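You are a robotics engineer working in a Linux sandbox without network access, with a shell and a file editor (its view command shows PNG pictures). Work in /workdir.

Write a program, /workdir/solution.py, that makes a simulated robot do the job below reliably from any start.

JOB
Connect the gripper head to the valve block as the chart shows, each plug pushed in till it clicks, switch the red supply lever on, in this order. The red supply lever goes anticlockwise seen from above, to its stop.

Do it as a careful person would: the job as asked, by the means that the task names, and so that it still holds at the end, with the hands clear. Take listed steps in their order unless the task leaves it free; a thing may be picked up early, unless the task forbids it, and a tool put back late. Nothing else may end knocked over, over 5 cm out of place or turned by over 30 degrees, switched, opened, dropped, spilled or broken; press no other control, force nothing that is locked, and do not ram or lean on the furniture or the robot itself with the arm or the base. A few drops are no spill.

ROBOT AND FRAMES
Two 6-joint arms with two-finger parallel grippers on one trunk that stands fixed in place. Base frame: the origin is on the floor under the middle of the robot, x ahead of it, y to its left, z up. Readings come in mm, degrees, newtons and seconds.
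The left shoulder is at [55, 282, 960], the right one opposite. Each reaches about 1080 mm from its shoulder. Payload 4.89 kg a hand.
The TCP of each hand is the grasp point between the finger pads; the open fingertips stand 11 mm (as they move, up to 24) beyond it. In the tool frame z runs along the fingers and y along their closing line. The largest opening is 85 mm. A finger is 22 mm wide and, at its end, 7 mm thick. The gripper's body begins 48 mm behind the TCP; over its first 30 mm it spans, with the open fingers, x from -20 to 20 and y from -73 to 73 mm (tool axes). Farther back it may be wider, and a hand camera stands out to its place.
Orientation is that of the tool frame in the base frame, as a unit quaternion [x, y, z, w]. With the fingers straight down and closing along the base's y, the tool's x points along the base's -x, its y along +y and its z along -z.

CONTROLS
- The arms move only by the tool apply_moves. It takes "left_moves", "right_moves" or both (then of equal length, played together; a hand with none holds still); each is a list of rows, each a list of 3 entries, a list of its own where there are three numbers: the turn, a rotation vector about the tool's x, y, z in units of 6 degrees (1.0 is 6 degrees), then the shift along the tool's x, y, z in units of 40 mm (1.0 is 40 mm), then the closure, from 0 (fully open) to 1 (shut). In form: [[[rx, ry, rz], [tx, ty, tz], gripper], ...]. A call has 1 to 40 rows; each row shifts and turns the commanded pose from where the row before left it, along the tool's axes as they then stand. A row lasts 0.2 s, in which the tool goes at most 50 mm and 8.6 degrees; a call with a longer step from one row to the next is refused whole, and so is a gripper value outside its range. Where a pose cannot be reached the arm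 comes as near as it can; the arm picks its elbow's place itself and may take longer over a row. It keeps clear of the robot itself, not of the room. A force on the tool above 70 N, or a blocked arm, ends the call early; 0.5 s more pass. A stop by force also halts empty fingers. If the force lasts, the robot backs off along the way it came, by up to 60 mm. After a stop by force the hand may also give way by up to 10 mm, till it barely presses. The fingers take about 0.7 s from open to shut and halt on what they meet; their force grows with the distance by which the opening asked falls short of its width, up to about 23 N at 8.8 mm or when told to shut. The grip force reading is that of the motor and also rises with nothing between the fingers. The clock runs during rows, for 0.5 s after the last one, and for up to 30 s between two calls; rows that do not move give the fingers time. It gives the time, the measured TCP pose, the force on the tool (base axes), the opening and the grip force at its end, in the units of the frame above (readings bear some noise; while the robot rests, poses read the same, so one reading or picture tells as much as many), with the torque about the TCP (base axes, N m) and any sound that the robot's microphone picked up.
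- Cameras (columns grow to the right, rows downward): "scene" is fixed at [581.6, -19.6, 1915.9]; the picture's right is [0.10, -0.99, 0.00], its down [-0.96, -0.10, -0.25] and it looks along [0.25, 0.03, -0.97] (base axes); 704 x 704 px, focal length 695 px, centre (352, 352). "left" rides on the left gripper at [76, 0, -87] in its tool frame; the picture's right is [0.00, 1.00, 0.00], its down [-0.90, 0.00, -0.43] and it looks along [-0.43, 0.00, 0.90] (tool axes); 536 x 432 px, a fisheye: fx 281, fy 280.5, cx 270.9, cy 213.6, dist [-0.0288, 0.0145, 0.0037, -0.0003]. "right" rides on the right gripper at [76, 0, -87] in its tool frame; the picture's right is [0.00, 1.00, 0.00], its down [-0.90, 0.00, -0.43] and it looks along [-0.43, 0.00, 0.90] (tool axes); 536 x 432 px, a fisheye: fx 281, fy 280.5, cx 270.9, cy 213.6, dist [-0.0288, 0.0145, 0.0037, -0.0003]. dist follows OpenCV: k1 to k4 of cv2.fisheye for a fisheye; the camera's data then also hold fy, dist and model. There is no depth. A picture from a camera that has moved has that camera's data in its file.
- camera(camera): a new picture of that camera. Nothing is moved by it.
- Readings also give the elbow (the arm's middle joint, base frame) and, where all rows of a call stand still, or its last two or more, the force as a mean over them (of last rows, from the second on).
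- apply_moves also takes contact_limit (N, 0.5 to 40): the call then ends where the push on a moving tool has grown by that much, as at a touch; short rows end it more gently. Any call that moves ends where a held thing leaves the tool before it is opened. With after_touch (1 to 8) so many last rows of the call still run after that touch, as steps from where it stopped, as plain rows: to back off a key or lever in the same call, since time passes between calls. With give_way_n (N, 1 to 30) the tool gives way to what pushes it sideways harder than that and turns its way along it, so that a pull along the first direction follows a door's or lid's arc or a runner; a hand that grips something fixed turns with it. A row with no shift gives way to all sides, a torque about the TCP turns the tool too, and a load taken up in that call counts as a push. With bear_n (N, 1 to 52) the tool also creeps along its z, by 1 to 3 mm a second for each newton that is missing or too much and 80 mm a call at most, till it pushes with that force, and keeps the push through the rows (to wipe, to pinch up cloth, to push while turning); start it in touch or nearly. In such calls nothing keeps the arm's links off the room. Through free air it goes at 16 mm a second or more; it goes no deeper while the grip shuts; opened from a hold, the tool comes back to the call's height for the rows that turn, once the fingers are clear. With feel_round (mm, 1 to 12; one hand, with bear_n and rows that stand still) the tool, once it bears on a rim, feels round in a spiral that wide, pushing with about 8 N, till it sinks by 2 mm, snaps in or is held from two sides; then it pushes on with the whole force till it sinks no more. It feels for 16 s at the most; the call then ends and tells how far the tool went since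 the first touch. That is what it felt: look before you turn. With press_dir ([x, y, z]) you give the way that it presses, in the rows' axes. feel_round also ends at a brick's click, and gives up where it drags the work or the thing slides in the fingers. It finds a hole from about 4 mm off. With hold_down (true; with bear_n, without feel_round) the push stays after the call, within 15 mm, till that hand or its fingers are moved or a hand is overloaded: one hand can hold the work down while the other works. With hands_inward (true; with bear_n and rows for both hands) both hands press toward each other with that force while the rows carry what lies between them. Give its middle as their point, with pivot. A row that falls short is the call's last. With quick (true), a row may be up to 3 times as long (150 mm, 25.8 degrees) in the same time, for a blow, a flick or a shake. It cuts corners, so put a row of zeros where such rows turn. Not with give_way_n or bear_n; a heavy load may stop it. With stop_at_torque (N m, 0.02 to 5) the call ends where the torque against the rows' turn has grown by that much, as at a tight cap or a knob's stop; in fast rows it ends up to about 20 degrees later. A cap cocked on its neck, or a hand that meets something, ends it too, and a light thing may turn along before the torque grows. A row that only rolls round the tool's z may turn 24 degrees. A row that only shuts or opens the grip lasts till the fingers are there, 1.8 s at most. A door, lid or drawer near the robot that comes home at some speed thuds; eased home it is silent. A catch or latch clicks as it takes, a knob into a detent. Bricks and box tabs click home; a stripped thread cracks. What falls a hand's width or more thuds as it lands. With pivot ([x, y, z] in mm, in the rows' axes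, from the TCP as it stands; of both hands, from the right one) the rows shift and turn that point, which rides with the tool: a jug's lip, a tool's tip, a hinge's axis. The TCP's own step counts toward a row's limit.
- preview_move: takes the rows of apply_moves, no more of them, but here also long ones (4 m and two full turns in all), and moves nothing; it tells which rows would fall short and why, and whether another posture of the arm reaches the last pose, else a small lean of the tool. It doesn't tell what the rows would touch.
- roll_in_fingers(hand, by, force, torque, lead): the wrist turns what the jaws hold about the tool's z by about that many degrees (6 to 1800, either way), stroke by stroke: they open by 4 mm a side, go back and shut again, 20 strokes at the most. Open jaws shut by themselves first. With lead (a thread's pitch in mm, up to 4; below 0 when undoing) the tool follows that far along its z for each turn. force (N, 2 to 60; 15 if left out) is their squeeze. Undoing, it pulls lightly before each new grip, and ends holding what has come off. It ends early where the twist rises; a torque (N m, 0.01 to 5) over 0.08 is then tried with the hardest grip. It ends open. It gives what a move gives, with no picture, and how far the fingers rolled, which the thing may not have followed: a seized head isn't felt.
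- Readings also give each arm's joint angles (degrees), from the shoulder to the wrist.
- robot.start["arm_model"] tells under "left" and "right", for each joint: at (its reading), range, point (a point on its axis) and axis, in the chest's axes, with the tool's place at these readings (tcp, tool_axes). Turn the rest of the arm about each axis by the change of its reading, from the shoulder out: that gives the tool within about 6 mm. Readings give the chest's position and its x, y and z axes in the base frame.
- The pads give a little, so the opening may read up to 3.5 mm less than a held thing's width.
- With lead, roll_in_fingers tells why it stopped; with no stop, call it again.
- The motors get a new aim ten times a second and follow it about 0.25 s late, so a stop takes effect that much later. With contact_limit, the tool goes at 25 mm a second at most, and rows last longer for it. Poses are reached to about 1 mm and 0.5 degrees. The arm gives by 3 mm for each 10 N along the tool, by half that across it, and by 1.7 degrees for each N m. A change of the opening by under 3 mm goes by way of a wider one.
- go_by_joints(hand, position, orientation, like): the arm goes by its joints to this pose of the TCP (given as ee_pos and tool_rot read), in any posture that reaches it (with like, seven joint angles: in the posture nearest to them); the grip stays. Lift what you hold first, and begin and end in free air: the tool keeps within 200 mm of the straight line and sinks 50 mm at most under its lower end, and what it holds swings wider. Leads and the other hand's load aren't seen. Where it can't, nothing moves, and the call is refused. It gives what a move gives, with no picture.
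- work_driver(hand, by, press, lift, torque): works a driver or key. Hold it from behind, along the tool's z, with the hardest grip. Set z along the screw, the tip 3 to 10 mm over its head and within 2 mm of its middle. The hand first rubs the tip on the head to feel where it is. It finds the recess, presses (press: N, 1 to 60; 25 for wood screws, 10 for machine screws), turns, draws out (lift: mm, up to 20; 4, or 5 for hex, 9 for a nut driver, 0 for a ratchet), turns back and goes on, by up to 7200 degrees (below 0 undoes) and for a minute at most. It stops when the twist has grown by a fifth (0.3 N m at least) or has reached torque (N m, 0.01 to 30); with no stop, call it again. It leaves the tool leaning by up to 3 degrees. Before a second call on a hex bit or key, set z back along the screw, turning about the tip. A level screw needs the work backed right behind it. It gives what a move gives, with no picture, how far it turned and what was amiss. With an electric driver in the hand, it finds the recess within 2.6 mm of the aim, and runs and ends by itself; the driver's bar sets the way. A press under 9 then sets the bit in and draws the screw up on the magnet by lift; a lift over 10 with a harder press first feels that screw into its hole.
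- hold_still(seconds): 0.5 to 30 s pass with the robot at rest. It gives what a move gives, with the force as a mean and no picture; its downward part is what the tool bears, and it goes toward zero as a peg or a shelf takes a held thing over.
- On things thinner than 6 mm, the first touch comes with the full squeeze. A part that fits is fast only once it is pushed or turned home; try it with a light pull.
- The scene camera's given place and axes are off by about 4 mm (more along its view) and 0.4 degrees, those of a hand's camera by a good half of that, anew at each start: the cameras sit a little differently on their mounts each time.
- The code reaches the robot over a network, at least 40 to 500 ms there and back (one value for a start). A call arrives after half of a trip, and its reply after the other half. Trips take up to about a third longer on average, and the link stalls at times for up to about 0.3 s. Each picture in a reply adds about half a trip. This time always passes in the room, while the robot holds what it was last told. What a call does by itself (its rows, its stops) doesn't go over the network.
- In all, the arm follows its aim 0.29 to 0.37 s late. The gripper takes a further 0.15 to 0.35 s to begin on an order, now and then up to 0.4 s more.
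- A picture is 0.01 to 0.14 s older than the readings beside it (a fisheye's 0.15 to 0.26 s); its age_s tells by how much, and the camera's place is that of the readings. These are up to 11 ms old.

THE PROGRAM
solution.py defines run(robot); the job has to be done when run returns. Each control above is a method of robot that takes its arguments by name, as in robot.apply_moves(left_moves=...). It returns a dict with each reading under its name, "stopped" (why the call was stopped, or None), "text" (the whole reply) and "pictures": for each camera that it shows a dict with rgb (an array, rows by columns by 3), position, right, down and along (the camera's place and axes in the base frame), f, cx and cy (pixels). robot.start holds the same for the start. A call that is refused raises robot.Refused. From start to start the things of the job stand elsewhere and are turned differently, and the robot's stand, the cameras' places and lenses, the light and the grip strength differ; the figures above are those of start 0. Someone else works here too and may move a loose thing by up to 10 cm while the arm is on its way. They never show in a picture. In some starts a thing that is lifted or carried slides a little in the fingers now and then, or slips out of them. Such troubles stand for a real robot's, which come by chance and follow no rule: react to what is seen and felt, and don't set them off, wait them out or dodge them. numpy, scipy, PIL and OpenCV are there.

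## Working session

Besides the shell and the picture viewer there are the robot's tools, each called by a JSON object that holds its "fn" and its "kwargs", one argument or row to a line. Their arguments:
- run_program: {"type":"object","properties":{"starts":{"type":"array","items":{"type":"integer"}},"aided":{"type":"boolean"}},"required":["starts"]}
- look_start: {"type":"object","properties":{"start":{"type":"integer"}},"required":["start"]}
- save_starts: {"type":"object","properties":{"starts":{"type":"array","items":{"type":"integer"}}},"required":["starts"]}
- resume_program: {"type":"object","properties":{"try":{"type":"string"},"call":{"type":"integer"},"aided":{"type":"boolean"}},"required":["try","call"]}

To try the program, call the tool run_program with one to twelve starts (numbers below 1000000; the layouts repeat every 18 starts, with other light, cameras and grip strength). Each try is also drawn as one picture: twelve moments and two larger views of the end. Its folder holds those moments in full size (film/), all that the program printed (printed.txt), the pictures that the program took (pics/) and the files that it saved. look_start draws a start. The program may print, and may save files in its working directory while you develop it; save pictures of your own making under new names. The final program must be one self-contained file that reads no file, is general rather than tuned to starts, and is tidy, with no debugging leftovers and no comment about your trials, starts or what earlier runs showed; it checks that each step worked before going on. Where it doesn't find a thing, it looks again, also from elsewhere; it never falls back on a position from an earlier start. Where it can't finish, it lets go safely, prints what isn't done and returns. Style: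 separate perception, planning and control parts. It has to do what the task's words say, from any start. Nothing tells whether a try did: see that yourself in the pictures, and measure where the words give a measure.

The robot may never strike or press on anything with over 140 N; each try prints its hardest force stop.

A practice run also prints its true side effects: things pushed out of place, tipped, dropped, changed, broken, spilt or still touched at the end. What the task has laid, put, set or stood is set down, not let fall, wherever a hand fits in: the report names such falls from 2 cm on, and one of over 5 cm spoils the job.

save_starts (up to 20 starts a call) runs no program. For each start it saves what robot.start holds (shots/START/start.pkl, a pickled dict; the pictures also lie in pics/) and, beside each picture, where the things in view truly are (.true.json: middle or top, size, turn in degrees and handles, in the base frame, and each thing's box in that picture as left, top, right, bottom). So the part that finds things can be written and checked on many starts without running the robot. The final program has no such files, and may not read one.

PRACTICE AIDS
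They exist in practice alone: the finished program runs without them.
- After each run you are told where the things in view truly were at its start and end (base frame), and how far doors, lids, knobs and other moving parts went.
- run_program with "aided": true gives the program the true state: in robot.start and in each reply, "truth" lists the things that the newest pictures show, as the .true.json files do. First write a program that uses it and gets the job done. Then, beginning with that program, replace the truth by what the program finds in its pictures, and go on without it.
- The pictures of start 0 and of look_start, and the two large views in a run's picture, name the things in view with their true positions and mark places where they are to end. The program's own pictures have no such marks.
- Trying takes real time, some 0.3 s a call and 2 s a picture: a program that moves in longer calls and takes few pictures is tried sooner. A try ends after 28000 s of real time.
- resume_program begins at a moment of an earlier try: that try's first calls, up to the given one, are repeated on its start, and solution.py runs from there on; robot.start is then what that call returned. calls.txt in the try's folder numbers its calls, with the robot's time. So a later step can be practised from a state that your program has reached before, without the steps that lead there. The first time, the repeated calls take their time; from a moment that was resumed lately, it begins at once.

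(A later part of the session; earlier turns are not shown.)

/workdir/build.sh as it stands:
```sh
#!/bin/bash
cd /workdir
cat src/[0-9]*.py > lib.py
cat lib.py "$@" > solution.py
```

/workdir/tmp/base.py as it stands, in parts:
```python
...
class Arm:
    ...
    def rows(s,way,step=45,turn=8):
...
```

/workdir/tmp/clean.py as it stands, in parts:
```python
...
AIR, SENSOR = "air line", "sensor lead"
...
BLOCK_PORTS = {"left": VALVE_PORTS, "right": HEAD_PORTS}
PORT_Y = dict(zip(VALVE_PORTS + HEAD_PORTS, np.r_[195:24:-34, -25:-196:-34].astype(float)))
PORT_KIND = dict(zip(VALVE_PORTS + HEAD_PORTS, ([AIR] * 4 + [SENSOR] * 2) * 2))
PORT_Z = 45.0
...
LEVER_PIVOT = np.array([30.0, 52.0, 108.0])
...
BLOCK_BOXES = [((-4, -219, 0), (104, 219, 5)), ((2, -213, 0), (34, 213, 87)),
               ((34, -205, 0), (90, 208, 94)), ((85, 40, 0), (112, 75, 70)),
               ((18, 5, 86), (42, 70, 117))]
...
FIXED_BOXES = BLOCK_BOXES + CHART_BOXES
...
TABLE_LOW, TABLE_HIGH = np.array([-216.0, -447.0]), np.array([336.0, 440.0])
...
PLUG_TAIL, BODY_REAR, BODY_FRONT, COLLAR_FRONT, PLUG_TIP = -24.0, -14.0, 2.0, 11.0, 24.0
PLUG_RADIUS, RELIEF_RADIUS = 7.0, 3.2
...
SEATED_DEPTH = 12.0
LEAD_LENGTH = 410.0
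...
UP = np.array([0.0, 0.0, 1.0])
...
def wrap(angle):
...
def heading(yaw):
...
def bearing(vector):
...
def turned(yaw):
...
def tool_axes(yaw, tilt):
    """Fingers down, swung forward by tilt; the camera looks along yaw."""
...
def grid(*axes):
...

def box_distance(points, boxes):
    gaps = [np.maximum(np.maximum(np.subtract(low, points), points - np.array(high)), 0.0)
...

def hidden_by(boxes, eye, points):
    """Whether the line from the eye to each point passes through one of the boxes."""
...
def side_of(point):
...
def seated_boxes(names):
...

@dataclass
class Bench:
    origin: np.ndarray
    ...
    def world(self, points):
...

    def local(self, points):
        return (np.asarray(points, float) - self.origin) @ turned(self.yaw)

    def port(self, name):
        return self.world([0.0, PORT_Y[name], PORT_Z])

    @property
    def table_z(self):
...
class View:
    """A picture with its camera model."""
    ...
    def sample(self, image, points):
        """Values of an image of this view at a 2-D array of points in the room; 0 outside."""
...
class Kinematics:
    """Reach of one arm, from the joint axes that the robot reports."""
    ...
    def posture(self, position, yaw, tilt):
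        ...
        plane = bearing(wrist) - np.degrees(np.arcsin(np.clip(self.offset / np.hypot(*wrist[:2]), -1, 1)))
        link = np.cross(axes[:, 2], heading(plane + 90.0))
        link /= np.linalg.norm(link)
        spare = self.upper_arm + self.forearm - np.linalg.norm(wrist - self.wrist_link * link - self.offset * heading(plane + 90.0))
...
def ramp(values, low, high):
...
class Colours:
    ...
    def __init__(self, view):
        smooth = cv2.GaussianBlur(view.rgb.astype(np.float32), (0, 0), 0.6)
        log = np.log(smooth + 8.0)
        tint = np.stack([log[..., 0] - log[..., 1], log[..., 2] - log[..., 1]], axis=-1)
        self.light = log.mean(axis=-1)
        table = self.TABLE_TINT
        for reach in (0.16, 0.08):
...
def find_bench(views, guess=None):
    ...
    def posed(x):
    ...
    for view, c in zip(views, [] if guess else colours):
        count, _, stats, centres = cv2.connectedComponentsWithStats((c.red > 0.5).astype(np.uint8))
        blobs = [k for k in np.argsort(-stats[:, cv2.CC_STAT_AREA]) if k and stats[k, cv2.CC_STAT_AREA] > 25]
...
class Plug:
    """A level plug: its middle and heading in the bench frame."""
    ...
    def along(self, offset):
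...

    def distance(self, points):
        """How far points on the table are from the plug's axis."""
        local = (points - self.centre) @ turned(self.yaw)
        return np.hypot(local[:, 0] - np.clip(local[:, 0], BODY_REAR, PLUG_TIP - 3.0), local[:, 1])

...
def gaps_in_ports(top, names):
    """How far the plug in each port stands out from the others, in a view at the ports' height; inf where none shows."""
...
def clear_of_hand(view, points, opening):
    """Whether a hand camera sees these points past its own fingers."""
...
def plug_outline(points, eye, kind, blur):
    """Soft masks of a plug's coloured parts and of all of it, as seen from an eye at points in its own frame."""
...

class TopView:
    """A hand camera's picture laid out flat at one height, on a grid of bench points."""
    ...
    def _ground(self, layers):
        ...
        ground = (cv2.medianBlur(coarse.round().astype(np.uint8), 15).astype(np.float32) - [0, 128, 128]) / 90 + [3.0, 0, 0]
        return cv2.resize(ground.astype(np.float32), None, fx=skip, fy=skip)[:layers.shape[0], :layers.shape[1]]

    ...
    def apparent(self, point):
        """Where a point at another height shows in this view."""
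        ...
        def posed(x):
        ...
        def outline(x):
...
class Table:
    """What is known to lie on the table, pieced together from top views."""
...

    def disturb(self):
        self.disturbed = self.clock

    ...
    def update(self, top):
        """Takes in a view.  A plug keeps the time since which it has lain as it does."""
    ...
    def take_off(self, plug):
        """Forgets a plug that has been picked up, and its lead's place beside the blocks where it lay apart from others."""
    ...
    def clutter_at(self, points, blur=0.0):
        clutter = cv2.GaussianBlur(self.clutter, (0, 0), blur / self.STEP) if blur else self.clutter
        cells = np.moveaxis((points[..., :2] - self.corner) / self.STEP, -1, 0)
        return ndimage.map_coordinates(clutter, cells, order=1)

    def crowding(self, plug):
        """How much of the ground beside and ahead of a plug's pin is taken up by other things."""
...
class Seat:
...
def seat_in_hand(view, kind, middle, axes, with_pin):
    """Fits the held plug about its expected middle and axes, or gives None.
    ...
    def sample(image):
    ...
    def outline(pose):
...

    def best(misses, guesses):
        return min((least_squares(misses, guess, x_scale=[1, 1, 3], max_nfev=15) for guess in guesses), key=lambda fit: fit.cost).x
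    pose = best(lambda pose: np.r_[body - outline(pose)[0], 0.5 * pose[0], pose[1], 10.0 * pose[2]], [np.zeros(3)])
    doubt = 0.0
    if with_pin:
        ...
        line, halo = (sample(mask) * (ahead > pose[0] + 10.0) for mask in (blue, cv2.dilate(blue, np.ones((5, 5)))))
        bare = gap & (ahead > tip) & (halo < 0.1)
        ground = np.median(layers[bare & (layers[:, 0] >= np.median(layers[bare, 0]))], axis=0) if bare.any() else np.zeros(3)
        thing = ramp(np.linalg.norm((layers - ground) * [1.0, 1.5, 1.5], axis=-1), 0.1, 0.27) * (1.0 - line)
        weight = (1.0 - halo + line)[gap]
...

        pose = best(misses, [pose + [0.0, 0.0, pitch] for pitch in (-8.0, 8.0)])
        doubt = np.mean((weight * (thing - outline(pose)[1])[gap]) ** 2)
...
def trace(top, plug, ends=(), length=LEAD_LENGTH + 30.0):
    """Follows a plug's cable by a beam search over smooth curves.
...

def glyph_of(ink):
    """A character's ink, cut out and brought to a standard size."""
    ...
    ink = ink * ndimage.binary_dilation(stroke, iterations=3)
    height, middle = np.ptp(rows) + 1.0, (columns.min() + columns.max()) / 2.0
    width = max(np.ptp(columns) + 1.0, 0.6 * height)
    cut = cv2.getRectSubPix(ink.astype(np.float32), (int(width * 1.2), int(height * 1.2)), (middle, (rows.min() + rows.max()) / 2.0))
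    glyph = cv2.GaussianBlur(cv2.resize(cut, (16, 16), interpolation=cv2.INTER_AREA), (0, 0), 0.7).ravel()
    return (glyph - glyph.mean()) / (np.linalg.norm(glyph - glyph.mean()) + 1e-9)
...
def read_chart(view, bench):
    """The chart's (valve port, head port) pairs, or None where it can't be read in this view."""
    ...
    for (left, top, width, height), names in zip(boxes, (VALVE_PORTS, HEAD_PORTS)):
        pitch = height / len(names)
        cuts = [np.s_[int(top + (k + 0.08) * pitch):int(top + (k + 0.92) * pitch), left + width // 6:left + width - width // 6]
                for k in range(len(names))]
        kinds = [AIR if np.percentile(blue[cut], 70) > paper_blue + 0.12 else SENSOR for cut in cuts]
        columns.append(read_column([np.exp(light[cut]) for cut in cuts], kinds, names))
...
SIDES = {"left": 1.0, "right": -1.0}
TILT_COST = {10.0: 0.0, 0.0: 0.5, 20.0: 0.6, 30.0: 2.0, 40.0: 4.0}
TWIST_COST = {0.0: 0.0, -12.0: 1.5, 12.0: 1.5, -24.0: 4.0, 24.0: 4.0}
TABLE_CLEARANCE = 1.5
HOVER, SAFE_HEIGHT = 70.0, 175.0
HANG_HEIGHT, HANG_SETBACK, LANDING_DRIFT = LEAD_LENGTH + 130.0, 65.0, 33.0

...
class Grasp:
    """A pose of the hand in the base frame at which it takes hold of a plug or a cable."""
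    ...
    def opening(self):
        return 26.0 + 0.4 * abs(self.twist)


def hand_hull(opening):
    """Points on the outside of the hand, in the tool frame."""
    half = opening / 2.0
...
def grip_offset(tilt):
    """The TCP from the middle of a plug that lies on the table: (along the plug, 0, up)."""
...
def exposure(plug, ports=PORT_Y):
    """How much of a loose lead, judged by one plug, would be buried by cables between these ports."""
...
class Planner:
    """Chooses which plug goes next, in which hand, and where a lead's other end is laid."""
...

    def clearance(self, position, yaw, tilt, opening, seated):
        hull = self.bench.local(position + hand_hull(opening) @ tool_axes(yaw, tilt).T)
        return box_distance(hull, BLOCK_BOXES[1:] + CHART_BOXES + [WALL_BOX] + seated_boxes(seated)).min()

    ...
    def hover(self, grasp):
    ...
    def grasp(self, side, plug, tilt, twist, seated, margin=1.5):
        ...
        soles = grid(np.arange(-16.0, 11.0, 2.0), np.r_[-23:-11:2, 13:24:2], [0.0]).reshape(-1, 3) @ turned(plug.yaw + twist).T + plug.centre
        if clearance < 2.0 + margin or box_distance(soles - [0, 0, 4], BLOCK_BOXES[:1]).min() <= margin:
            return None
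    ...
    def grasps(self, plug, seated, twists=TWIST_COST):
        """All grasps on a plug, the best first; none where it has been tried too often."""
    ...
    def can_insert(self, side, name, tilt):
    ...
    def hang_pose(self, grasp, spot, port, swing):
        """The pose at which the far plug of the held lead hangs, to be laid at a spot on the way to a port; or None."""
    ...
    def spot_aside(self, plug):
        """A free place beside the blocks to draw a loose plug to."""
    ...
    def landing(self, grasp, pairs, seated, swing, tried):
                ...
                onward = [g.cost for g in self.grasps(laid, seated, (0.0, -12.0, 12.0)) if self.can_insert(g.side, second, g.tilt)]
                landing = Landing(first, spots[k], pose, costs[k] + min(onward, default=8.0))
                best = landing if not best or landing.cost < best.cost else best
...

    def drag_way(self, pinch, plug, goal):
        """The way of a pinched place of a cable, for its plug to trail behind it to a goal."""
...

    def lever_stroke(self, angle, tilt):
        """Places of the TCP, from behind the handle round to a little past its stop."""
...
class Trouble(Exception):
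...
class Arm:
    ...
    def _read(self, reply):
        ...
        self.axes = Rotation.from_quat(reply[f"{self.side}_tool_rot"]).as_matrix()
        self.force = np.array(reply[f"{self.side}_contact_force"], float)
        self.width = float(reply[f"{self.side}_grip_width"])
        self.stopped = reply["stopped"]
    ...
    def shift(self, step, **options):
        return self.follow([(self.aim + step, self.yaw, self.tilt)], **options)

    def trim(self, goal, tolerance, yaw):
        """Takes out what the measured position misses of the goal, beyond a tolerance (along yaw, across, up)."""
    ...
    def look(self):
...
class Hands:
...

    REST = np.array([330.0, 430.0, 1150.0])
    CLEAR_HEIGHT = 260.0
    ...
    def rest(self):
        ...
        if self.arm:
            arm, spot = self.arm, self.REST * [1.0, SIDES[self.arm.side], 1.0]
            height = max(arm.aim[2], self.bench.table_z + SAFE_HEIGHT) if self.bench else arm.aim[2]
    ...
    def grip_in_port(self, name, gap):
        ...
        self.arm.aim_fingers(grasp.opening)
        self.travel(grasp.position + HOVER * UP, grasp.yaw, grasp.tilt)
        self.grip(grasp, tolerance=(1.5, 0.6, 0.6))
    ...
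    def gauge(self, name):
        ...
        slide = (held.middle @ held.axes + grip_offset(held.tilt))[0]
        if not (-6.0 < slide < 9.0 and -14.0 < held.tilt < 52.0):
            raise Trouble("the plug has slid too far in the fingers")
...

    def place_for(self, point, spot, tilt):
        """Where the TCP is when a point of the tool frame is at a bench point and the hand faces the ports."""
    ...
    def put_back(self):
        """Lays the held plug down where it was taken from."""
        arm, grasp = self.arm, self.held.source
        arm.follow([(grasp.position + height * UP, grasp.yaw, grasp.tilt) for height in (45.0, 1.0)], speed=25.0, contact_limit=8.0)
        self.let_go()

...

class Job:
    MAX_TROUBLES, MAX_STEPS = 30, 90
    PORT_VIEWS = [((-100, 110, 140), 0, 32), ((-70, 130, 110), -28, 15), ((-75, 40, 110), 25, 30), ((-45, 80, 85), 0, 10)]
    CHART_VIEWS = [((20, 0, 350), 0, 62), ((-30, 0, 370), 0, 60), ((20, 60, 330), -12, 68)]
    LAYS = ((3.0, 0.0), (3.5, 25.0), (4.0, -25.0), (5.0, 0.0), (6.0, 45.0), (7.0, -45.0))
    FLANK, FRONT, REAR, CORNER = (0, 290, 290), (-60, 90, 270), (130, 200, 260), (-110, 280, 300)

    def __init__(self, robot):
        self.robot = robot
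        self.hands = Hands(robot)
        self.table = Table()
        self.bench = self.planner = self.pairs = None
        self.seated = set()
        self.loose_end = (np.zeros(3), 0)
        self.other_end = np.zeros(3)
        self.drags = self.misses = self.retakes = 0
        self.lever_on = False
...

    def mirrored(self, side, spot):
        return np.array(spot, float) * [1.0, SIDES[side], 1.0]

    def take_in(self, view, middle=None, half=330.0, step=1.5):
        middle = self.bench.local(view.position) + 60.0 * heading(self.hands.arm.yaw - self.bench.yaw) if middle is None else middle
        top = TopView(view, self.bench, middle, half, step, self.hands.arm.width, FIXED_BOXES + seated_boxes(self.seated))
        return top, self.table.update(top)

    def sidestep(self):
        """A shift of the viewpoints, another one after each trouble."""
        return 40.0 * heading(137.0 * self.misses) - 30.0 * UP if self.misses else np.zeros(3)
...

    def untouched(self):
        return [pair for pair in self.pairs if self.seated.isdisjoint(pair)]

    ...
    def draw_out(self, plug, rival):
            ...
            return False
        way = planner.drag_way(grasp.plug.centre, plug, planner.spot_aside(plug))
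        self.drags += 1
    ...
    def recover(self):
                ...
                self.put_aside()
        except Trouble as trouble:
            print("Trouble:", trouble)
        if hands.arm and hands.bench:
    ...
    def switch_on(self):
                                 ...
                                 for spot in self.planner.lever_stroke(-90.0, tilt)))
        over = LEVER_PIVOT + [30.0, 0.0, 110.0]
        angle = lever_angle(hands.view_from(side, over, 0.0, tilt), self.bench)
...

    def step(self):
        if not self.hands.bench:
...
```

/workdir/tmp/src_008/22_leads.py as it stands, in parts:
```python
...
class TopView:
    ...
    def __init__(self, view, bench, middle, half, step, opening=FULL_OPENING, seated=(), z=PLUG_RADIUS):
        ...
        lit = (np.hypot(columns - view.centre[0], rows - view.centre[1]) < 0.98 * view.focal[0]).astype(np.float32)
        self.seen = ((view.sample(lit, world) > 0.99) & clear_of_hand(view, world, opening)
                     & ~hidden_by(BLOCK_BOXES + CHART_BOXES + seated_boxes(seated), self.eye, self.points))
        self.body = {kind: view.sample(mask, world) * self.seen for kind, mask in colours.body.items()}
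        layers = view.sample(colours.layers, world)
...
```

```bash
cd /workdir && for f in src/*.py; do grep -n '' $f | grep -v '#DBG' | awk -F: -v f=$(basename $f | cut -c1-2) '{l=$0; sub(/^[0-9]+:/,"",l); if (length(l)>120) print f":"$1":"l}'; done
```

```text
10:212:        spare = self.upper_arm + self.forearm - np.linalg.norm(wrist - self.wrist_link * link - self.offset * heading(plane + 90.0))
20:30:        self.body = {AIR: ramp(blue + 0.5 * red, 0.2, 0.4) * ramp(-red, 0.0, 0.08), SENSOR: ramp(np.minimum(-red, -blue), 0.08, 0.25)}
22:30:    """How far the plug in each port stands out from the others, in a view at the ports' height; inf where none shows."""
22:91:        self.seen = (view.sample(lit, world) > 0.99) & clear_of_hand(view, world, opening) & ~hidden_by(boxes, self.eye, self.points)
22:100:        nearest = ndimage.distance_transform_edt(~self.seen[::skip, ::skip], return_distances=False, return_indices=True)
22:102:        ground = (cv2.medianBlur(coarse.round().astype(np.uint8), 15).astype(np.float32) - [0, 128, 128]) / 90 + [3.0, 0, 0]
22:123:            return np.max([plug_outline((points - plug.centre) @ turned(plug.yaw), (self.eye - plug.centre) @ turned(plug.yaw), kind, blur)
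22:134:        fit = min((least_squares(misses, x, x_scale=np.resize([1, 1, 4], len(x)), max_nfev=12) for x in starts), key=lambda f: f.cost)
22:155:        offsets = [(7.5 * heading(yaw + 90.0) + stagger * heading(yaw), yaw) for yaw in range(0, 360, 24) for stagger in (-6.0, 0.0, 6.0)]
22:169:        return [plug for k, plug in enumerate(found) if plug.misfit < 0.2 and not any(plug.matches(p) for p in found[:k])]
22:179:        self.points = grid(*(np.arange(low - 60.0, high + 60.0, self.STEP) for low, high in zip(TABLE_LOW, TABLE_HIGH)), [PLUG_RADIUS])[:, :, 0]
22:207:        """Forgets a plug that has been picked up, and its lead's place beside the blocks where it lay apart from others."""
22:210:        own, *others = (patches[tuple(np.round((p.centre[:2] - self.corner) / self.STEP).astype(int))] for p in (plug, *self.plugs))
22:256:        return min((least_squares(misses, guess, x_scale=[1, 1, 3], max_nfev=15) for guess in guesses), key=lambda fit: fit.cost).x
22:265:        ground = np.median(layers[bare & (layers[:, 0] >= np.median(layers[bare, 0]))], axis=0) if bare.any() else np.zeros(3)
23:33:            there = (np.linalg.norm(beams[:, :2] - point[:2], axis=1) < 6.0) & (np.abs(wrap(beams[:, 2] - end_yaw)) < 40.0)
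23:51:    cut = cv2.getRectSubPix(ink.astype(np.float32), (int(width * 1.2), int(height * 1.2)), (middle, (rows.min() + rows.max()) / 2.0))
23:60:        return glyph_of(cv2.putText(np.zeros((96, 96), np.uint8), name, (18, 72), font, 2.2, 255, 8, cv2.LINE_AA) / 255.0)
23:89:        cuts = [np.s_[int(top + (k + 0.08) * pitch):int(top + (k + 0.92) * pitch), left + width // 6:left + width - width // 6]
23:98:    lines = [[ndimage.map_coordinates(darkest, [np.linspace(a, b, 60), across], order=1).mean() for b in middles[1]] for a in middles[0]]
30:65:    """The port that a held lead goes into first, the spot for its far plug, and the hand's pose for hanging it there."""
30:99:        clearance = min(self.clearance(spot, yaw, tilt, grasp.opening, seated) for spot in (position, self.hover(grasp)))
30:100:        soles = grid(np.arange(-16.0, 11.0, 2.0), np.r_[-23:-11:2, 13:24:2], [0.0]).reshape(-1, 3) @ turned(plug.yaw + twist).T + plug.centre
30:105:        grasp.cost += max(20.0 - clearance, 0.0) / 5.0 + 14.0 * self.table.clutter_at(soles).mean() + 10.0 * self.table.crowding(plug)
30:114:        options = (self.grasp(side, plug, tilt, twist, seated) for side, tilt, twist in itertools.product(SIDES, TILT_COST, twists))
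30:120:        return min((option for option in options if option and abs(option.yaw - grasp.yaw) < 45.0), key=lambda g: g.cost, default=None)
30:129:        position, yaw = self.bench.world(touch_down + HANG_SETBACK * heading(swing) + HANG_HEIGHT * UP), self.bench.yaw + swing
30:141:        spots = grid(np.arange(-80.0, 61.0, 20.0), np.copysign(np.arange(290.0, 351.0, 20.0), plug.centre[1]), [PLUG_RADIUS]).reshape(-1, 3)
30:164:            costs += (sum(2.0 * exposure(plug, (first, second)) for plug in self.table.plugs) - abs(PORT_Y[first] - PORT_Y[second]) / 100.0
30:166:            poses = ((k, self.hang_pose(grasp, spots[k], first, swing)) for k in np.argsort(costs) if not best or costs[k] < best.cost)
30:169:                onward = [g.cost for g in self.grasps(laid, seated, (0.0, -12.0, 12.0)) if self.can_insert(g.side, second, g.tilt)]
30:186:        grasps.sort(key=lambda grasp: grasp.cost + (grasp.side != side_at_work) + (grasp.plug.kind == AIR) - 7.0 * exposure(grasp.plug))
30:191:        return min(self.grasps(plug, seated), default=None, key=lambda grasp: grasp.cost + 0.5 * (grasp.side != side_at_work)
40:199:            if arm.aim[2] > top - 1.0 or arm.shift((top - arm.aim[2]) * UP, speed=25.0, contact_limit=tug) or not arm.stopped:
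40:209:        arm.go([(grasp.position + height * UP, grasp.yaw, grasp.tilt) for height in (25.0, 16.0)], speed=120.0, settle=1)
40:243:        grasp = Grasp(self.arm.side, plug, bench.world(plug.centre + grip_offset(10.0) - [1.0, 0.0, 3.0]), bench.yaw, 10.0, 0.0, 0.0)
40:272:        return seat_in_hand(arm.look(), held.source.plug.kind, arm.position + arm.axes @ held.middle, arm.axes @ held.axes, with_pin)
40:300:        high = arm.kinematics.nearest(bench.world([min(over[0], 120.0), np.clip(over[1], -330.0, 330.0), HANG_HEIGHT]), yaw, 35.0, 10.0)
40:312:        arc = [(bench.world(start + along * way + (20.0 + np.sqrt((LEAD_LENGTH + 20.0 - 0.22 * along) ** 2 - along ** 2)) * UP), yaw, tilt)
40:315:        arm.go(arc + [(bench.world(start + span * way + 220.0 * UP), bench.yaw, 0.0)], speed=60.0, steady=True, settle=2)
40:350:        tilt = next((t for t in tilts if arm.kinematics.reaches(at(SEATED_DEPTH + 5.0, 0, 0, t), bench.yaw, t, 4.0)), tilts[-1])
40:372:        goal = self.place_for(held.middle, [face + SEATED_DEPTH + 4.5 - PLUG_TIP, PORT_Y[name], PORT_Z - 0.8 * face], arm.tilt)
40:404:        arm.follow([(grasp.position + height * UP, grasp.yaw, grasp.tilt) for height in (45.0, 1.0)], speed=25.0, contact_limit=8.0)
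40:417:        if not arm.follow([(bench.world(spot) + offset, arm.yaw, arm.tilt) for spot in way], speed=25.0, contact_limit=tug):
40:420:            arm.follow([(spot, arm.yaw, arm.tilt) for spot in (np.r_[end[:2], arm.aim[2]], end + 18.0 * UP)], speed=25.0, contact_limit=7.0)
50:9:    PORT_VIEWS = [((-100, 110, 140), 0, 32), ((-70, 130, 110), -28, 15), ((-75, 40, 110), 25, 30), ((-45, 80, 85), 0, 10)]
50:31:        middle = self.bench.local(view.position) + 60.0 * heading(self.hands.arm.yaw - self.bench.yaw) if middle is None else middle
50:32:        top = TopView(view, self.bench, middle, half, step, self.hands.arm.width, FIXED_BOXES + seated_boxes(self.seated))
50:112:                ends = [(top.apparent(tail), 0.0)] + [(other.along(PLUG_TAIL), other.yaw) for other in found if other is not plug]
50:128:            return max((exposure(p) for p in self.table.plugs if p.kind in kinds and side_of(p.centre) in sides), default=-1.0)
50:135:            good = grasp and grasp.cost < 4.0 + 4.0 * exposure(grasp.plug) and (spots or exposure(grasp.plug) > urgency(SIDES) - 0.3)
50:147:        return gaps_in_ports(TopView(view, self.bench, self.mirrored(side, (-20, 110, 0)), 130.0, 0.8, z=PORT_Z), BLOCK_PORTS[side])
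50:231:            if onward and onward.cost + planner.risk(onward, landing.port, second, self.seated) < limit + 0.5 * self.misses:
50:374:            half = [(a, b) for pair in self.pairs for a, b in (pair, pair[::-1]) if a in self.seated and b not in self.seated]
50:399:            print("Not done: ports", " ".join(sorted(set(PORT_Y) - self.seated)) or "(none)", "are empty and the supply is off.")
```

```bash
cd /workdir/tmp && cat > ed11.py <<'P'
from ed1 import *
G,E='/workdir/src/10_geometry.py','/workdir/src/20_perception.py'
# geometry / perception
sub(G,'''        link = np.cross(axes[:, 2], heading(plane + 90.0))
''','''        across = heading(plane + 90.0)
        link = np.cross(axes[:, 2], across)
''')
sub(G,'self.offset * heading(plane + 90.0))','self.offset * across)')
sub(E,'0.0, 0.08), SENSOR: ramp(','0.0, 0.08),\n                     SENSOR: ramp(')
sub(E,'count, _, stats, centres = cv2.connectedComponentsWithStats((c.red > 0.5).astype(np.uint8))','stats, centres = cv2.connectedComponentsWithStats((c.red > 0.5).astype(np.uint8))[2:]')
sub(E,'''        log = np.log(smooth + 8.0)
        tint = np.stack([log[..., 0] - log[..., 1], log[..., 2] - log[..., 1]], axis=-1)
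        self.light = log.mean(axis=-1)
''','''        levels = np.log(smooth + 8.0)
        tint = np.stack([levels[..., 0] - levels[..., 1], levels[..., 2] - levels[..., 1]], axis=-1)
        self.light = levels.mean(axis=-1)
''')
sub(G,'''def box_distance(''','''def lattice(*axes):
    """The points of a grid, as a list."""
    return grid(*axes).reshape(-1, len(axes))


def box_distance(''')
# leads
sub(L,'''"""How far the plug in each port stands out from the others, in a view at the ports' height; inf where none shows."""''',
'''"""How far the plug in each port stands out, in a view at the ports' height; infinite where none shows."""''')
sub(L,'''        self.seen = (view.sample(lit, world) > 0.99) & clear_of_hand(view, world, opening) & ~hidden_by(boxes, self.eye, self.points)
''','''        self.seen = ((view.sample(lit, world) > 0.99) & clear_of_hand(view, world, opening)
                     & ~hidden_by(boxes, self.eye, self.points))
''')
cut(L,'        nearest = ndimage.distance_transform_edt(~self.seen','        return cv2.resize(ground','''        unseen = ~self.seen[::skip, ::skip]
        nearest = ndimage.distance_transform_edt(unseen, return_distances=False, return_indices=True)
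        coarse = np.clip((layers[::skip, ::skip][tuple(nearest)] - [3.0, 0, 0]) * 90 + [0, 128, 128], 0, 255)
        median = cv2.medianBlur(coarse.round().astype(np.uint8), 15).astype(np.float32)
        ground = (median - [0, 128, 128]) / 90 + [3.0, 0, 0]
''')
sub(L,'''            return np.max([plug_outline((points - plug.centre) @ turned(plug.yaw), (self.eye - plug.centre) @ turned(plug.yaw), kind, blur)
                           for plug in posed(x)], axis=0)
''','''            return np.max([plug_outline(p.local(points), p.local(self.eye), kind, blur) for p in posed(x)], axis=0)
''')
sub(L,'''    def distance(self, points):
        """How far points on the table are from the plug's axis."""
        local = (points - self.centre) @ turned(self.yaw)
''','''    def local(self, points):
        return (points - self.centre) @ turned(self.yaw)

    def distance(self, points):
        """How far points on the table are from the plug's axis."""
        local = self.local(points)
''')
sub(L,'''        fit = min((least_squares(misses, x, x_scale=np.resize([1, 1, 4], len(x)), max_nfev=12) for x in starts), key=lambda f: f.cost)
        plugs, coloured = posed(fit.x), outline(fit.x)[0]
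''','''        best = best_fit(misses, starts, np.resize([1, 1, 4], len(starts[0])), 12)
        plugs, coloured = posed(best), outline(best)[0]
''')
sub(L,'''class TopView:''','''def best_fit(misses, guesses, scale, steps):
    """The best of the least-squares fits from several guesses."""
    fits = (least_squares(misses, guess, x_scale=scale, max_nfev=steps) for guess in guesses)
    return min(fits, key=lambda fit: fit.cost).x


class TopView:''')
sub(L,'''stagger * heading(yaw), yaw) for yaw in range(0, 360, 24) for stagger in (-6.0, 0.0, 6.0)]''','''stagger * heading(yaw), yaw)
                   for yaw in range(0, 360, 24) for stagger in (-6.0, 0.0, 6.0)]''')
sub(L,'''        return [plug for k, plug in enumerate(found) if plug.misfit < 0.2 and not any(''','''        return [plug for k, plug in enumerate(found)
                if plug.misfit < 0.2 and not any(''')
sub(L,'''        self.points = grid(*(np.arange(low - 60.0, high + 60.0, self.STEP) for low, high in zip(TABLE_LOW, TABLE_HIGH)), [PLUG_RADIUS])[:, :, 0]
''','''        spans = (np.arange(low, high + 60.0, self.STEP) for low, high in zip(self.corner, TABLE_HIGH))
        self.points = grid(*spans, [PLUG_RADIUS])[:, :, 0]
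''')
sub(L,'''"""Forgets a plug that has been picked up, and its lead's place beside the blocks where it lay apart from others."""''',
'''"""Forgets a plug that has been picked up, and its lead where that lay by itself beside the blocks."""''')
sub(L,'''        own, *others = (patches[tuple(np.round((p.centre[:2] - self.corner) / self.STEP).astype(int))] for p in (plug, *self.plugs))
''','''        cells = self._cells(np.array([p.centre for p in (plug, *self.plugs)]))
        own, *others = ndimage.map_coordinates(patches, cells, order=0)
''')
sub(L,'''        cells = np.moveaxis((points[..., :2] - self.corner) / self.STEP, -1, 0)
        return ndimage.map_coordinates(clutter, cells, order=1)
''','''        return ndimage.map_coordinates(clutter, self._cells(points), order=1)
''')
sub(L,'''    def disturb(self):
''','''    def _cells(self, points):
        return np.moveaxis((points[..., :2] - self.corner) / self.STEP, -1, 0)

    def disturb(self):
        """Notes that leads are about to be moved."""
''')
cut(L,'    def best(misses, guesses):','    doubt = 0.0','''    def body_misses(pose):
        return np.r_[body - outline(pose)[0], 0.5 * pose[0], pose[1], 10.0 * pose[2]]

    pose = best_fit(body_misses, [np.zeros(3)], [1, 1, 3], 15)
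''')
sub(L,'pose = best(misses, [pose + [0.0, 0.0, pitch] for pitch in (-8.0, 8.0)])','pose = best_fit(misses, [pose + [0.0, 0.0, pitch] for pitch in (-8.0, 8.0)], [1, 1, 3], 15)')
sub(L,'''        bare = gap & (ahead > tip) & (halo < 0.1)
        ground = np.median(layers[bare & (layers[:, 0] >= np.median(layers[bare, 0]))], axis=0) if bare.any() else np.zeros(3)
''','''        bare = layers[gap & (ahead > tip) & (halo < 0.1)]
        ground = np.median(bare[bare[:, 0] >= np.median(bare[:, 0])], axis=0) if len(bare) else np.zeros(3)
''')
# trace / chart
sub(T,'''            there = (np.linalg.norm(beams[:, :2] - point[:2], axis=1) < 6.0) & (np.abs(wrap(beams[:, 2] - end_yaw)) < 40.0)
''','''            there = np.linalg.norm(beams[:, :2] - point[:2], axis=1) < 6.0
            there &= np.abs(wrap(beams[:, 2] - end_yaw)) < 40.0
''')
cut(T,'    height, middle = np.ptp(rows)','    glyph = cv2.Gauss','''    height, middle = np.ptp(rows) + 1.0, ((columns.min() + columns.max()) / 2.0, (rows.min() + rows.max()) / 2.0)
    width = max(np.ptp(columns) + 1.0, 0.6 * height)
    cut = cv2.getRectSubPix(ink.astype(np.float32), (int(width * 1.2), int(height * 1.2)), middle)
''')
sub(T,'''        return glyph_of(cv2.putText(np.zeros((96, 96), np.uint8), name, (18, 72), font, 2.2, 255, 8, cv2.LINE_AA) / 255.0)
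''','''        ink = cv2.putText(np.zeros((96, 96), np.uint8), name, (18, 72), font, 2.2, 255, 8, cv2.LINE_AA)
        return glyph_of(ink / 255.0)
''')
sub(T,'''        pitch = height / len(names)
        cuts = [np.s_[int(top + (k + 0.08) * pitch):int(top + (k + 0.92) * pitch), left + width // 6:left + width - width // 6]
                for k in range(len(names))]
''','''        pitch, inner = height / len(names), slice(left + width // 6, left + width - width // 6)
        cuts = [np.s_[int(top + (k + 0.08) * pitch):int(top + (k + 0.92) * pitch), inner] for k in range(len(names))]
''')
sub(T,'''.mean() for b in middles[1]] for a in middles[0]]''','''.mean() for b in middles[1]]
             for a in middles[0]]''')
# planning
sub(P,'''"""The port that a held lead goes into first, the spot for its far plug, and the hand's pose for hanging it there."""''',
'''"""The port that a held lead goes into first, a spot for its far plug, and the pose for hanging it there."""''')
cut(P,'        clearance = min(self.clearance(spot','        if clearance < 2.0','''        clearance = min(self.clearance(spot, grasp, seated) for spot in (position, self.hover(grasp)))
        soles = plug.centre + FINGER_SOLES @ turned(plug.yaw + twist).T
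''')
sub(P,'''    def clearance(self, position, yaw, tilt, opening, seated):
        hull = self.bench.local(position + hand_hull(opening) @ tool_axes(yaw, tilt).T)
''','''    def clearance(self, position, grasp, seated):
        """How near the hand, turned and opened for a grasp, comes to the fixture at a position."""
        hull = self.bench.local(position + hand_hull(grasp.opening) @ tool_axes(grasp.yaw, grasp.tilt).T)
''')
sub(P,'TABLE_CLEARANCE = 1.5\n','TABLE_CLEARANCE = 1.5\nFINGER_SOLES = lattice(np.arange(-16.0, 11.0, 2.0), np.r_[-23:-11:2, 13:24:2], [0.0])\n')
sub(P,'''        grasp.cost += max(20.0 - clearance, 0.0) / 5.0 + 14.0 * self.table.clutter_at(soles).mean() + 10.0 * self.table.crowding(plug)
''','''        grasp.cost += max(20.0 - clearance, 0.0) / 5.0
        grasp.cost += 14.0 * self.table.clutter_at(soles).mean() + 10.0 * self.table.crowding(plug)
''')
sub(P,'''twist, seated) for side, tilt, twist in itertools.product(SIDES, TILT_COST, twists))''','''twist, seated)
                   for side, tilt, twist in itertools.product(SIDES, TILT_COST, twists))''')
sub(P,'''abs(option.yaw - grasp.yaw) < 45.0), key=lambda g: g.cost, default=None)''','''abs(option.yaw - grasp.yaw) < 45.0),
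                   key=lambda option: option.cost, default=None)''')
sub(P,'''        position, yaw = self.bench.world(touch_down + HANG_SETBACK * heading(swing) + HANG_HEIGHT * UP), self.bench.yaw + swing
''','''        position = self.bench.world(touch_down + HANG_SETBACK * heading(swing) + HANG_HEIGHT * UP)
        yaw = self.bench.yaw + swing
''')
sub(P,'''        spots = grid(np.arange(-80.0, 61.0, 20.0), np.copysign(np.arange(290.0, 351.0, 20.0), plug.centre[1]), [PLUG_RADIUS]).reshape(-1, 3)
''','''        aside = np.copysign(np.arange(290.0, 351.0, 20.0), plug.centre[1])
        spots = lattice(np.arange(-80.0, 61.0, 20.0), aside, [PLUG_RADIUS])
''')
cut(P,'            costs += (sum(2.0 * exposure','                landing = Landing(first','''            costs += sum(2.0 * exposure(plug, (first, second)) for plug in self.table.plugs)
            costs += sum(1.5 * np.exp(-np.sum((spots - old) ** 2, axis=1) / 50.0 ** 2) for old in tried)
            costs -= abs(PORT_Y[first] - PORT_Y[second]) / 100.0
            poses = ((k, self.hang_pose(grasp, spots[k], first, swing))
                     for k in np.argsort(costs) if not best or costs[k] < best.cost)
            for k, pose in itertools.islice(((k, pose) for k, pose in poses if pose), 0, 24, 2):
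                laid = Plug(PORT_KIND[first], spots[k], bearing(spots[k] - tail))
                onward = [option.cost for option in self.grasps(laid, seated, (0.0, -12.0, 12.0))
                          if self.can_insert(option.side, second, option.tilt)]
''')
sub(P,'''(grasp.side != side_at_work) + (grasp.plug.kind == AIR) - 7.0 * exposure(grasp.plug))''','''(grasp.side != side_at_work) + (grasp.plug.kind == AIR)
                    - 7.0 * exposure(grasp.plug))''')
sub(P,'''        return min(self.grasps(plug, seated), default=None, key=lambda grasp: grasp.cost + 0.5 * (grasp.side != side_at_work)
                   + 10.0 * (not self.can_insert(grasp.side, port, grasp.tilt)))
''','''        def cost(grasp):
            reaches = self.can_insert(grasp.side, port, grasp.tilt)
            return grasp.cost + 0.5 * (grasp.side != side_at_work) + 10.0 * (not reaches)

        return min(self.grasps(plug, seated), key=cost, default=None)
''')
cut(P,'    def drag_way(self','    def lever_stroke','')
sub(P,'''@dataclass
class Landing:''','''def drag_way(pinch, plug, goal):
    """The way of a pinched place of a cable, for its plug to trail behind it to a goal."""
    trail = np.linalg.norm(pinch - plug.centre)
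    end = goal + heading(bearing(goal - plug.centre)) * trail
    end[:2] = np.clip(end[:2], TABLE_LOW + 75.0, TABLE_HIGH - 75.0)
    if abs(end[1]) < 280.0:
        end[0] = min(end[0], -90.0)
    past_blocks = box_distance(np.linspace(pinch, end, 20), BLOCK_BOXES).min() < 70.0
    lift = (170.0 if past_blocks else 110.0 if trail < 100.0 else 60.0) * UP
    return [pinch + lift, 0.3 * pinch + 0.7 * end + lift, end + 70.0 * UP, end + 12.0 * UP]


@dataclass
class Landing:''')
sub(J,'planner.drag_way(','drag_way(')
sub(P,'''def hand_hull(opening):''','''def mirrored(side, spot):
    """A spot given for the left side, on either side."""
    return np.array(spot, float) * [1.0, SIDES[side], 1.0]


def hand_hull(opening):''')
cut(J,'    def mirrored(self','    def take_in(','')
s=open(J).read().replace('self.mirrored(','mirrored('); open(J,'w').write(s)
sub(C,'self.REST * [1.0, SIDES[self.arm.side], 1.0]','mirrored(self.arm.side, self.REST)')
sub(C,'REST = np.array([330.0, 430.0, 1150.0])','REST = (330.0, 430.0, 1150.0)')
# control
sub(C,'''        self.force = np.array(reply[f"{self.side}_contact_force"], float)
''','''        self.force = np.array(reply[f"{self.side}_contact_force"], float)  #DBG
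''')
sub(C,'''            if arm.aim[2] > top - 1.0 or arm.shift((top - arm.aim[2]) * UP, speed=25.0, contact_limit=tug) or not arm.stopped:
''','''            rise = top - arm.aim[2]
            if rise < 1.0 or arm.shift(rise * UP, speed=25.0, contact_limit=tug) or not arm.stopped:
''')
sub(P,'''        return 26.0 + 0.4 * abs(self.twist)
''','''        return 26.0 + 0.4 * abs(self.twist)

    def raised(self, height):
        return self.position + height * UP, self.yaw, self.tilt
''')
sub(C,'arm.go([(grasp.position + height * UP, grasp.yaw, grasp.tilt) for height in (25.0, 16.0)], speed=120.0, settle=1)','arm.go([grasp.raised(25.0), grasp.raised(16.0)], speed=120.0, settle=1)')
sub(C,'''        arm, grasp = self.arm, self.held.source
        arm.follow([(grasp.position + height * UP, grasp.yaw, grasp.tilt) for height in (45.0, 1.0)], speed=25.0, contact_limit=8.0)
''','''        grasp = self.held.source
        self.arm.follow([grasp.raised(45.0), grasp.raised(1.0)], speed=25.0, contact_limit=8.0)
''')
sub(C,'''        grasp = Grasp(self.arm.side, plug, bench.world(plug.centre + grip_offset(10.0) - [1.0, 0.0, 3.0]), bench.yaw, 10.0, 0.0, 0.0)
''','''        position = bench.world(plug.centre + grip_offset(10.0) - [1.0, 0.0, 3.0])
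        grasp = Grasp(self.arm.side, plug, position, bench.yaw, tilt=10.0, twist=0.0, cost=0.0)
''')
sub(C,'self.travel(grasp.position + HOVER * UP, grasp.yaw, grasp.tilt)','self.travel(*grasp.raised(HOVER))')
sub(C,'''        return seat_in_hand(arm.look(), held.source.plug.kind, arm.position + arm.axes @ held.middle, arm.axes @ held.axes, with_pin)
''','''        middle, axes = arm.position + arm.axes @ held.middle, arm.axes @ held.axes
        return seat_in_hand(arm.look(), held.source.plug.kind, middle, axes, with_pin)
''')
sub(C,'''        high = arm.kinematics.nearest(bench.world([min(over[0], 120.0), np.clip(over[1], -330.0, 330.0), HANG_HEIGHT]), yaw, 35.0, 10.0)
''','''        high = bench.world([min(over[0], 120.0), np.clip(over[1], -330.0, 330.0), HANG_HEIGHT])
        high = arm.kinematics.nearest(high, yaw, 35.0, 10.0)
''')
cut(C,'        arc = [(bench.world(start + along','    def place_for(','''        alongs = np.linspace(0.0, 0.93 * span, 7)
        heights = 20.0 + np.sqrt((LEAD_LENGTH + 20.0 - 0.22 * alongs) ** 2 - alongs ** 2)
        arc = [(bench.world(start + along * way + height * UP), yaw, tilt) for along, height in zip(alongs, heights)]
        arc.append((bench.world(start + span * way + 220.0 * UP), bench.yaw, 0.0))
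        arm.go([hang_pose, (arc[0][0] + 10.0 * UP, yaw, tilt)], speed=120.0, steady=True, settle=15)
        arm.go(arc, speed=60.0, steady=True, settle=2)

''')
sub(C,'''bench.yaw, t, 4.0)), tilts[-1])''','''bench.yaw, t, 4.0)),
                    tilts[-1])''')
sub(C,'''        goal = self.place_for(held.middle, [face + SEATED_DEPTH + 4.5 - PLUG_TIP, PORT_Y[name], PORT_Z - 0.8 * face], arm.tilt)
''','''        beyond_home = [face + SEATED_DEPTH + 4.5 - PLUG_TIP, PORT_Y[name], PORT_Z - 0.8 * face]
        goal = self.place_for(held.middle, beyond_home, arm.tilt)
''')
sub(C,'''    def trim(self''','''    def slide(self, positions, **options):
        """Goes through positions without turning."""
        return self.follow([(position, self.yaw, self.tilt) for position in positions], **options)

    def trim(self''')
sub(C,'return self.follow([(self.aim + step, self.yaw, self.tilt)], **options)','return self.slide([self.aim + step], **options)')
sub(C,'arm.follow([(bench.world(spot) + offset, arm.yaw, arm.tilt) for spot in way], speed=25.0, contact_limit=tug)','arm.slide(bench.world(way) + offset, speed=25.0, contact_limit=tug)')
sub(C,'arm.follow([(spot, arm.yaw, arm.tilt) for spot in (np.r_[end[:2], arm.aim[2]], end + 18.0 * UP)], speed=25.0, contact_limit=7.0)','arm.slide([np.r_[end[:2], arm.aim[2]], end + 18.0 * UP], speed=25.0, contact_limit=7.0)')
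sub(C,'-14.0 < held.tilt < 52.0','-11.0 < held.tilt < 52.0')
# job
sub(J,'''-28, 15), ((-75, 40, 110), 25, 30),''','''-28, 15),
                  ((-75, 40, 110), 25, 30),''')
cut(J,'    def take_in(self','        return top, self.table.update(top)','''    def take_in(self, view, middle=None, half=330.0, step=1.5):
        """Adds a view to what is known of the table; gives its top view and the plugs in it."""
        arm = self.hands.arm
        if middle is None:
            middle = self.bench.local(view.position) + 60.0 * heading(arm.yaw - self.bench.yaw)
        top = TopView(view, self.bench, middle, half, step, arm.width, FIXED_BOXES + seated_boxes(self.seated))
''')
sub(J,'''                ends = [(top.apparent(tail), 0.0)] + [(other.along(PLUG_TAIL), other.yaw) for other in found if other is not plug]
                links = trace(top, plug, ends)[1] > 0.75
''','''                others = [(other.along(PLUG_TAIL), other.yaw) for other in found if other is not plug]
                links = trace(top, plug, [(top.apparent(tail), 0.0)] + others)[1] > 0.75
''')
sub(J,'''            return max((exposure(p) for p in self.table.plugs if p.kind in kinds and side_of(p.centre) in sides), default=-1.0)
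''','''            plugs = (plug for plug in self.table.plugs if plug.kind in kinds and side_of(plug.centre) in sides)
            return max(map(exposure, plugs), default=-1.0)
''')
sub(J,'''exposure(grasp.plug) and (spots or exposure(grasp.plug) > urgency(SIDES) - 0.3)
            if good or sum(''','''exposure(grasp.plug)
            if good and (spots or exposure(grasp.plug) > urgency(SIDES) - 0.3):
                break
            if sum(''')
sub(J,'''        return gaps_in_ports(TopView(view, self.bench, mirrored(side, (-20, 110, 0)), 130.0, 0.8, z=PORT_Z), BLOCK_PORTS[side])
''','''        top = TopView(view, self.bench, mirrored(side, (-20, 110, 0)), 130.0, 0.8, z=PORT_Z)
        return gaps_in_ports(top, BLOCK_PORTS[side])
''')
sub(J,'''            if onward and onward.cost + planner.risk(onward, landing.port, second, self.seated) < limit + 0.5 * self.misses:
''','''            cost = onward.cost + planner.risk(onward, landing.port, second, self.seated) if onward else np.inf
            if cost < limit + 0.5 * self.misses:
''')
P
python3 ed11.py && cd .. && python3 - <<'P'
import re,glob
for f in glob.glob('/workdir/src/*.py'):
    s=open(f).read()
    out=[];i=0
    for m in re.finditer(r'\bgrid\(',s):
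        if m.start()<i or s[m.start()-4:m.start()]=='def ': continue
        j=m.end();d=1
        while d:
            d+={'(':1,')':-1}.get(s[j],0); j+=1
        t=re.match(r'\.reshape\(-1, [23]\)',s[j:])
        if t:
            out.append(s[i:m.start()]+'lattice('+s[m.end():j]); i=j+t.end()
    open(f,'w').write(''.join(out)+s[i:])
P
grep -n "lattice\|grid(" src/*.py | cut -c1-170; sed -n '/def switch_on/,$p' src/50_job.py | head -5; cat src/[0-9]*.py | grep -v '#DBG' > tmp/clean.py && python3 tmp/lint.py tmp/clean.py x
```

```text
src/10_geometry.py:80:def grid(*axes):
src/10_geometry.py:81:    return np.stack(np.meshgrid(*axes, indexing="ij"), axis=-1).astype(float)
src/10_geometry.py:84:def lattice(*axes):
src/10_geometry.py:86:    return grid(*axes).reshape(-1, len(axes))
src/20_perception.py:39:    yellow = lattice([9, 14, 20, 25, 30], np.linspace(-209, -11, 23), [BAR_Z])
src/20_perception.py:40:    red = lattice([27, 30, 33], np.linspace(11, 63, 10), [115])
src/20_perception.py:41:    plain = np.vstack([lattice([12, 20], np.linspace(80, 205, 12), [BAR_Z]),
src/20_perception.py:42:                       lattice([39], np.r_[-170:-49:10], [BAR_Z]),
src/20_perception.py:43:                       lattice([12, 20, 28], [-232, 10], [BAR_Z]),
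src/20_perception.py:44:                       lattice([30], [-2, 2, 72, 76], [115])])
src/20_perception.py:92:    handle = lattice(np.arange(16.0, 43.0, 2.0), [-4.0, 0.0, 4.0], [6.0])
src/21_ports.py:6:    points = bench.world(grid([0.0], PORT_Y[name] + span, PORT_Z + span)[0])
src/21_ports.py:20:        radius = np.hypot(*np.meshgrid(span, span))
src/22_leads.py:94:        self.points = grid(self.corner[0] + span, self.corner[1] + span, [z])[:, :, 0]
src/22_leads.py:193:        self.points = grid(*spans, [PLUG_RADIUS])[:, :, 0]
src/22_leads.py:239:        around = lattice(np.arange(12.0, 47.0, 2.0), np.arange(-20.0, 21.0, 2.0), [0.0])
src/22_leads.py:261:    ahead, across = lattice(np.arange(-27.0, tip + 11.0, 0.5), np.arange(-8.5, 8.6, 0.5)).T
src/23_trace.py:74:    down, right = grid(np.arange(260.0, -20.0, -0.5), np.arange(260.0, -260.0, -0.5)).transpose(2, 0, 1)
src/30_planning.py:11:FINGER_SOLES = lattice(np.arange(-16.0, 11.0, 2.0), np.r_[-23:-11:2, 13:24:2], [0.0])
src/30_planning.py:47:    camera = CAMERA_IN_TOOL + lattice([-25, 0, 22], [-24, 0, 24], [-35, 8])
src/30_planning.py:168:        spots = lattice(np.arange(-80.0, 61.0, 20.0), aside, [PLUG_RADIUS])
src/30_planning.py:173:        spots = lattice(np.arange(-165.0, -64.0, 10.0), np.arange(-360.0, 361.0, 15.0), [PLUG_RADIUS])
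    def switch_on(self):
        hands = self.hands
        side, tilt = next((side, tilt) for tilt in (0.0, 10.0, 20.0, 30.0) for side in self.sides()
                          if all(hands.arms[side].kinematics.reaches(spot + 30.0 * UP, self.bench.yaw, tilt)
                                 for spot in self.planner.lever_stroke(-90.0, tilt)))
undefined []
1859 lines; 2 over 120; 129 max
1830 126
1855 129
```

```bash
cd /workdir/tmp && cat > ed12.py <<'P'
from ed1 import *
cut(J,'''        hands = self.hands
        side, tilt = next((side, tilt) for tilt in (0.0''','        over = LEVER_PIVOT','''        hands = self.hands
        ways = [(side, tilt) for tilt in (0.0, 10.0, 20.0, 30.0) for side in self.sides()
                if self.planner.reaches_lever(side, tilt)]
        if not ways:
            raise Trouble("the lever is out of reach")
        side, tilt = ways[0]
''')
s=open(P).read()
open(P,'w').write(s+'''
    def reaches_lever(self, side, tilt):
        stroke = self.lever_stroke(-90.0, tilt)
        return all(self.kinematics[side].reaches(spot + 30.0 * UP, self.bench.yaw, tilt) for spot in stroke)
''')
s=open(J).read(); i=s.index('    def step(self):')
open(J,'w').write(s[:i]+'''    # ---- the order of the work ----

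    def step(self):
        if not self.hands.bench:
            self.find_fixture()
        elif not self.planner:
            self.measure_fixture()
        elif not self.pairs:
            self.study_chart()
        elif self.half_connected():
            self.finish_lead(*self.half_connected()[0])
        elif self.untouched():
            self.begin_lead(self.untouched())
        else:
            self.check_ports()
            self.switch_on()

    def report(self):
        empty = sorted(set(PORT_Y) - self.seated)
        if empty:
            print(f"Not done: these ports have no plug: {', '.join(empty)}.")
        print("Done: all leads are connected and the supply is on." if self.lever_on
              else "Not done: the supply is not switched on.")

    def run(self):
        troubles = 0
        for _ in range(self.MAX_STEPS):
            if self.lever_on or troubles >= self.MAX_TROUBLES:
                break
            try:
                self.step()
            except self.failures as trouble:
                print("Trouble:", trouble)
                if not isinstance(trouble, Trouble): log("Traceback", __import__("traceback").format_exc())  #DBG
                troubles += 1
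                self.misses += 1
                self.recover()
        self.hands.rest()
        self.report()


def run(robot):
    Job(robot).run()
''')
sub(J,'''    def untouched(self):
''','''    def half_connected(self):
        """The (seated, empty) ports of the pairs that have one plug in."""
        return [(first, second) for pair in self.pairs for first, second in (pair, pair[::-1])
                if first in self.seated and second not in self.seated]

    def untouched(self):
''')
sub(J,'''        self.robot = robot
''','''        self.robot = robot
        self.failures = (Trouble, robot.Refused, ValueError, LookupError, cv2.error)
''')
sub(J,'''        except Trouble as trouble:
''','''        except self.failures as trouble:
''')
sub(J,'''class Job:
''','''class Job:
    """Works lead by lead, always going on from what is known to be seated.

    A lead is lifted by one plug and its other plug is laid down in a free place; the held plug
    is seated, then the other one is picked up and seated too.
    """

''')
sub(J,'''        self.loose_end = (np.zeros(3), 0)
        self.other_end = np.zeros(3)
''','''        self.loose_end = (np.zeros(3), 0)  # where a half connected lead's free plug was put, and when
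        self.other_end = np.zeros(3)  # roughly where the far end of the held lead is
''')
sub(T,'''def glyph_of(ink):''','''def glyph_of(ink):''')
P
python3 ed12.py && cd .. && cat src/[0-9]*.py | grep -v '#DBG' > tmp/clean.py && python3 tmp/lint.py tmp/clean.py x && ./build.sh tmp/dbg.py && cat tmp/src_026/[0-9]*.py > tmp/lib026.py && cat > tmp/eq.py <<'P'
import sys,pickle,numpy as np,time
sys.path[:0]=['/workdir','/workdir/tmp']
import lib, lib026
st=pickle.load(open(sorted(__import__('glob').glob('/workdir/shots/*/start.pkl'))[0],'rb'))
res=[]
for m in (lib026,lib):
    m.log=lambda *a:None
    d=pickle.load(open('/workdir/runs/026_start61/views.pkl','rb'))
    bench=m.Bench(**d['bench']); table=m.Table(); out=[]
    pl=m.Planner(bench,table,{s:m.Kinematics(st,s) for s in m.SIDES})
    pairs=[('1','B'),('2','D'),('5','F')]
    for t,s,w,v in d['views'][:34]:
        view=m.View.__new__(m.View); view.__dict__.update(v)
        if t<80: 
            r=m.read_chart(view,bench); out.append([ord(c) for p in r or [] for c in p]); continue
        if 11<w<16:
            p,a=v['tool']; 
            seat=m.seat_in_hand(view,m.SENSOR,p+a@[-1,0,17],a@m.tool_axes(0,10).T,True)
            out.append(np.r_[seat.shift,seat.pitch,seat.doubt] if seat else [0])
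        top=m.TopView(view,bench,bench.local(view.position)+[60,0,0],330.,1.5,w)
        f=table.update(top); out+= [np.r_[p.centre,p.yaw,p.misfit] for p in f]
        g=pl.first_grasp(pairs,set(),'left')
        if g:
            out.append(np.r_[g.position,g.cost]); out.append(m.trace(top,g.plug,[(np.zeros(3),0.)])[0].ravel()); out.append(pl.spot_aside(g.plug))
            if len(out)%3==0 or True:
                l=pl.landing(g,pairs,set(),0.,[np.array([-100,300,7.])])
                if l: out.append(np.r_[l.spot,l.cost,l.pose[0]])
            g2=pl.second_grasp(g.plug,'B',set(),'left'); out.append([g2.cost])
            table.take_off(g.plug); out.append([table.clutter.sum()])
    res.append(np.hstack(out))
print(res[0].shape,res[1].shape,np.abs(res[0]-res[1]).max())
P
python3 tmp/eq.py
```

```text
undefined []
1881 lines; 0 over 120; 120 max
(3382,) (3382,) 3.552713678800501e-15
```

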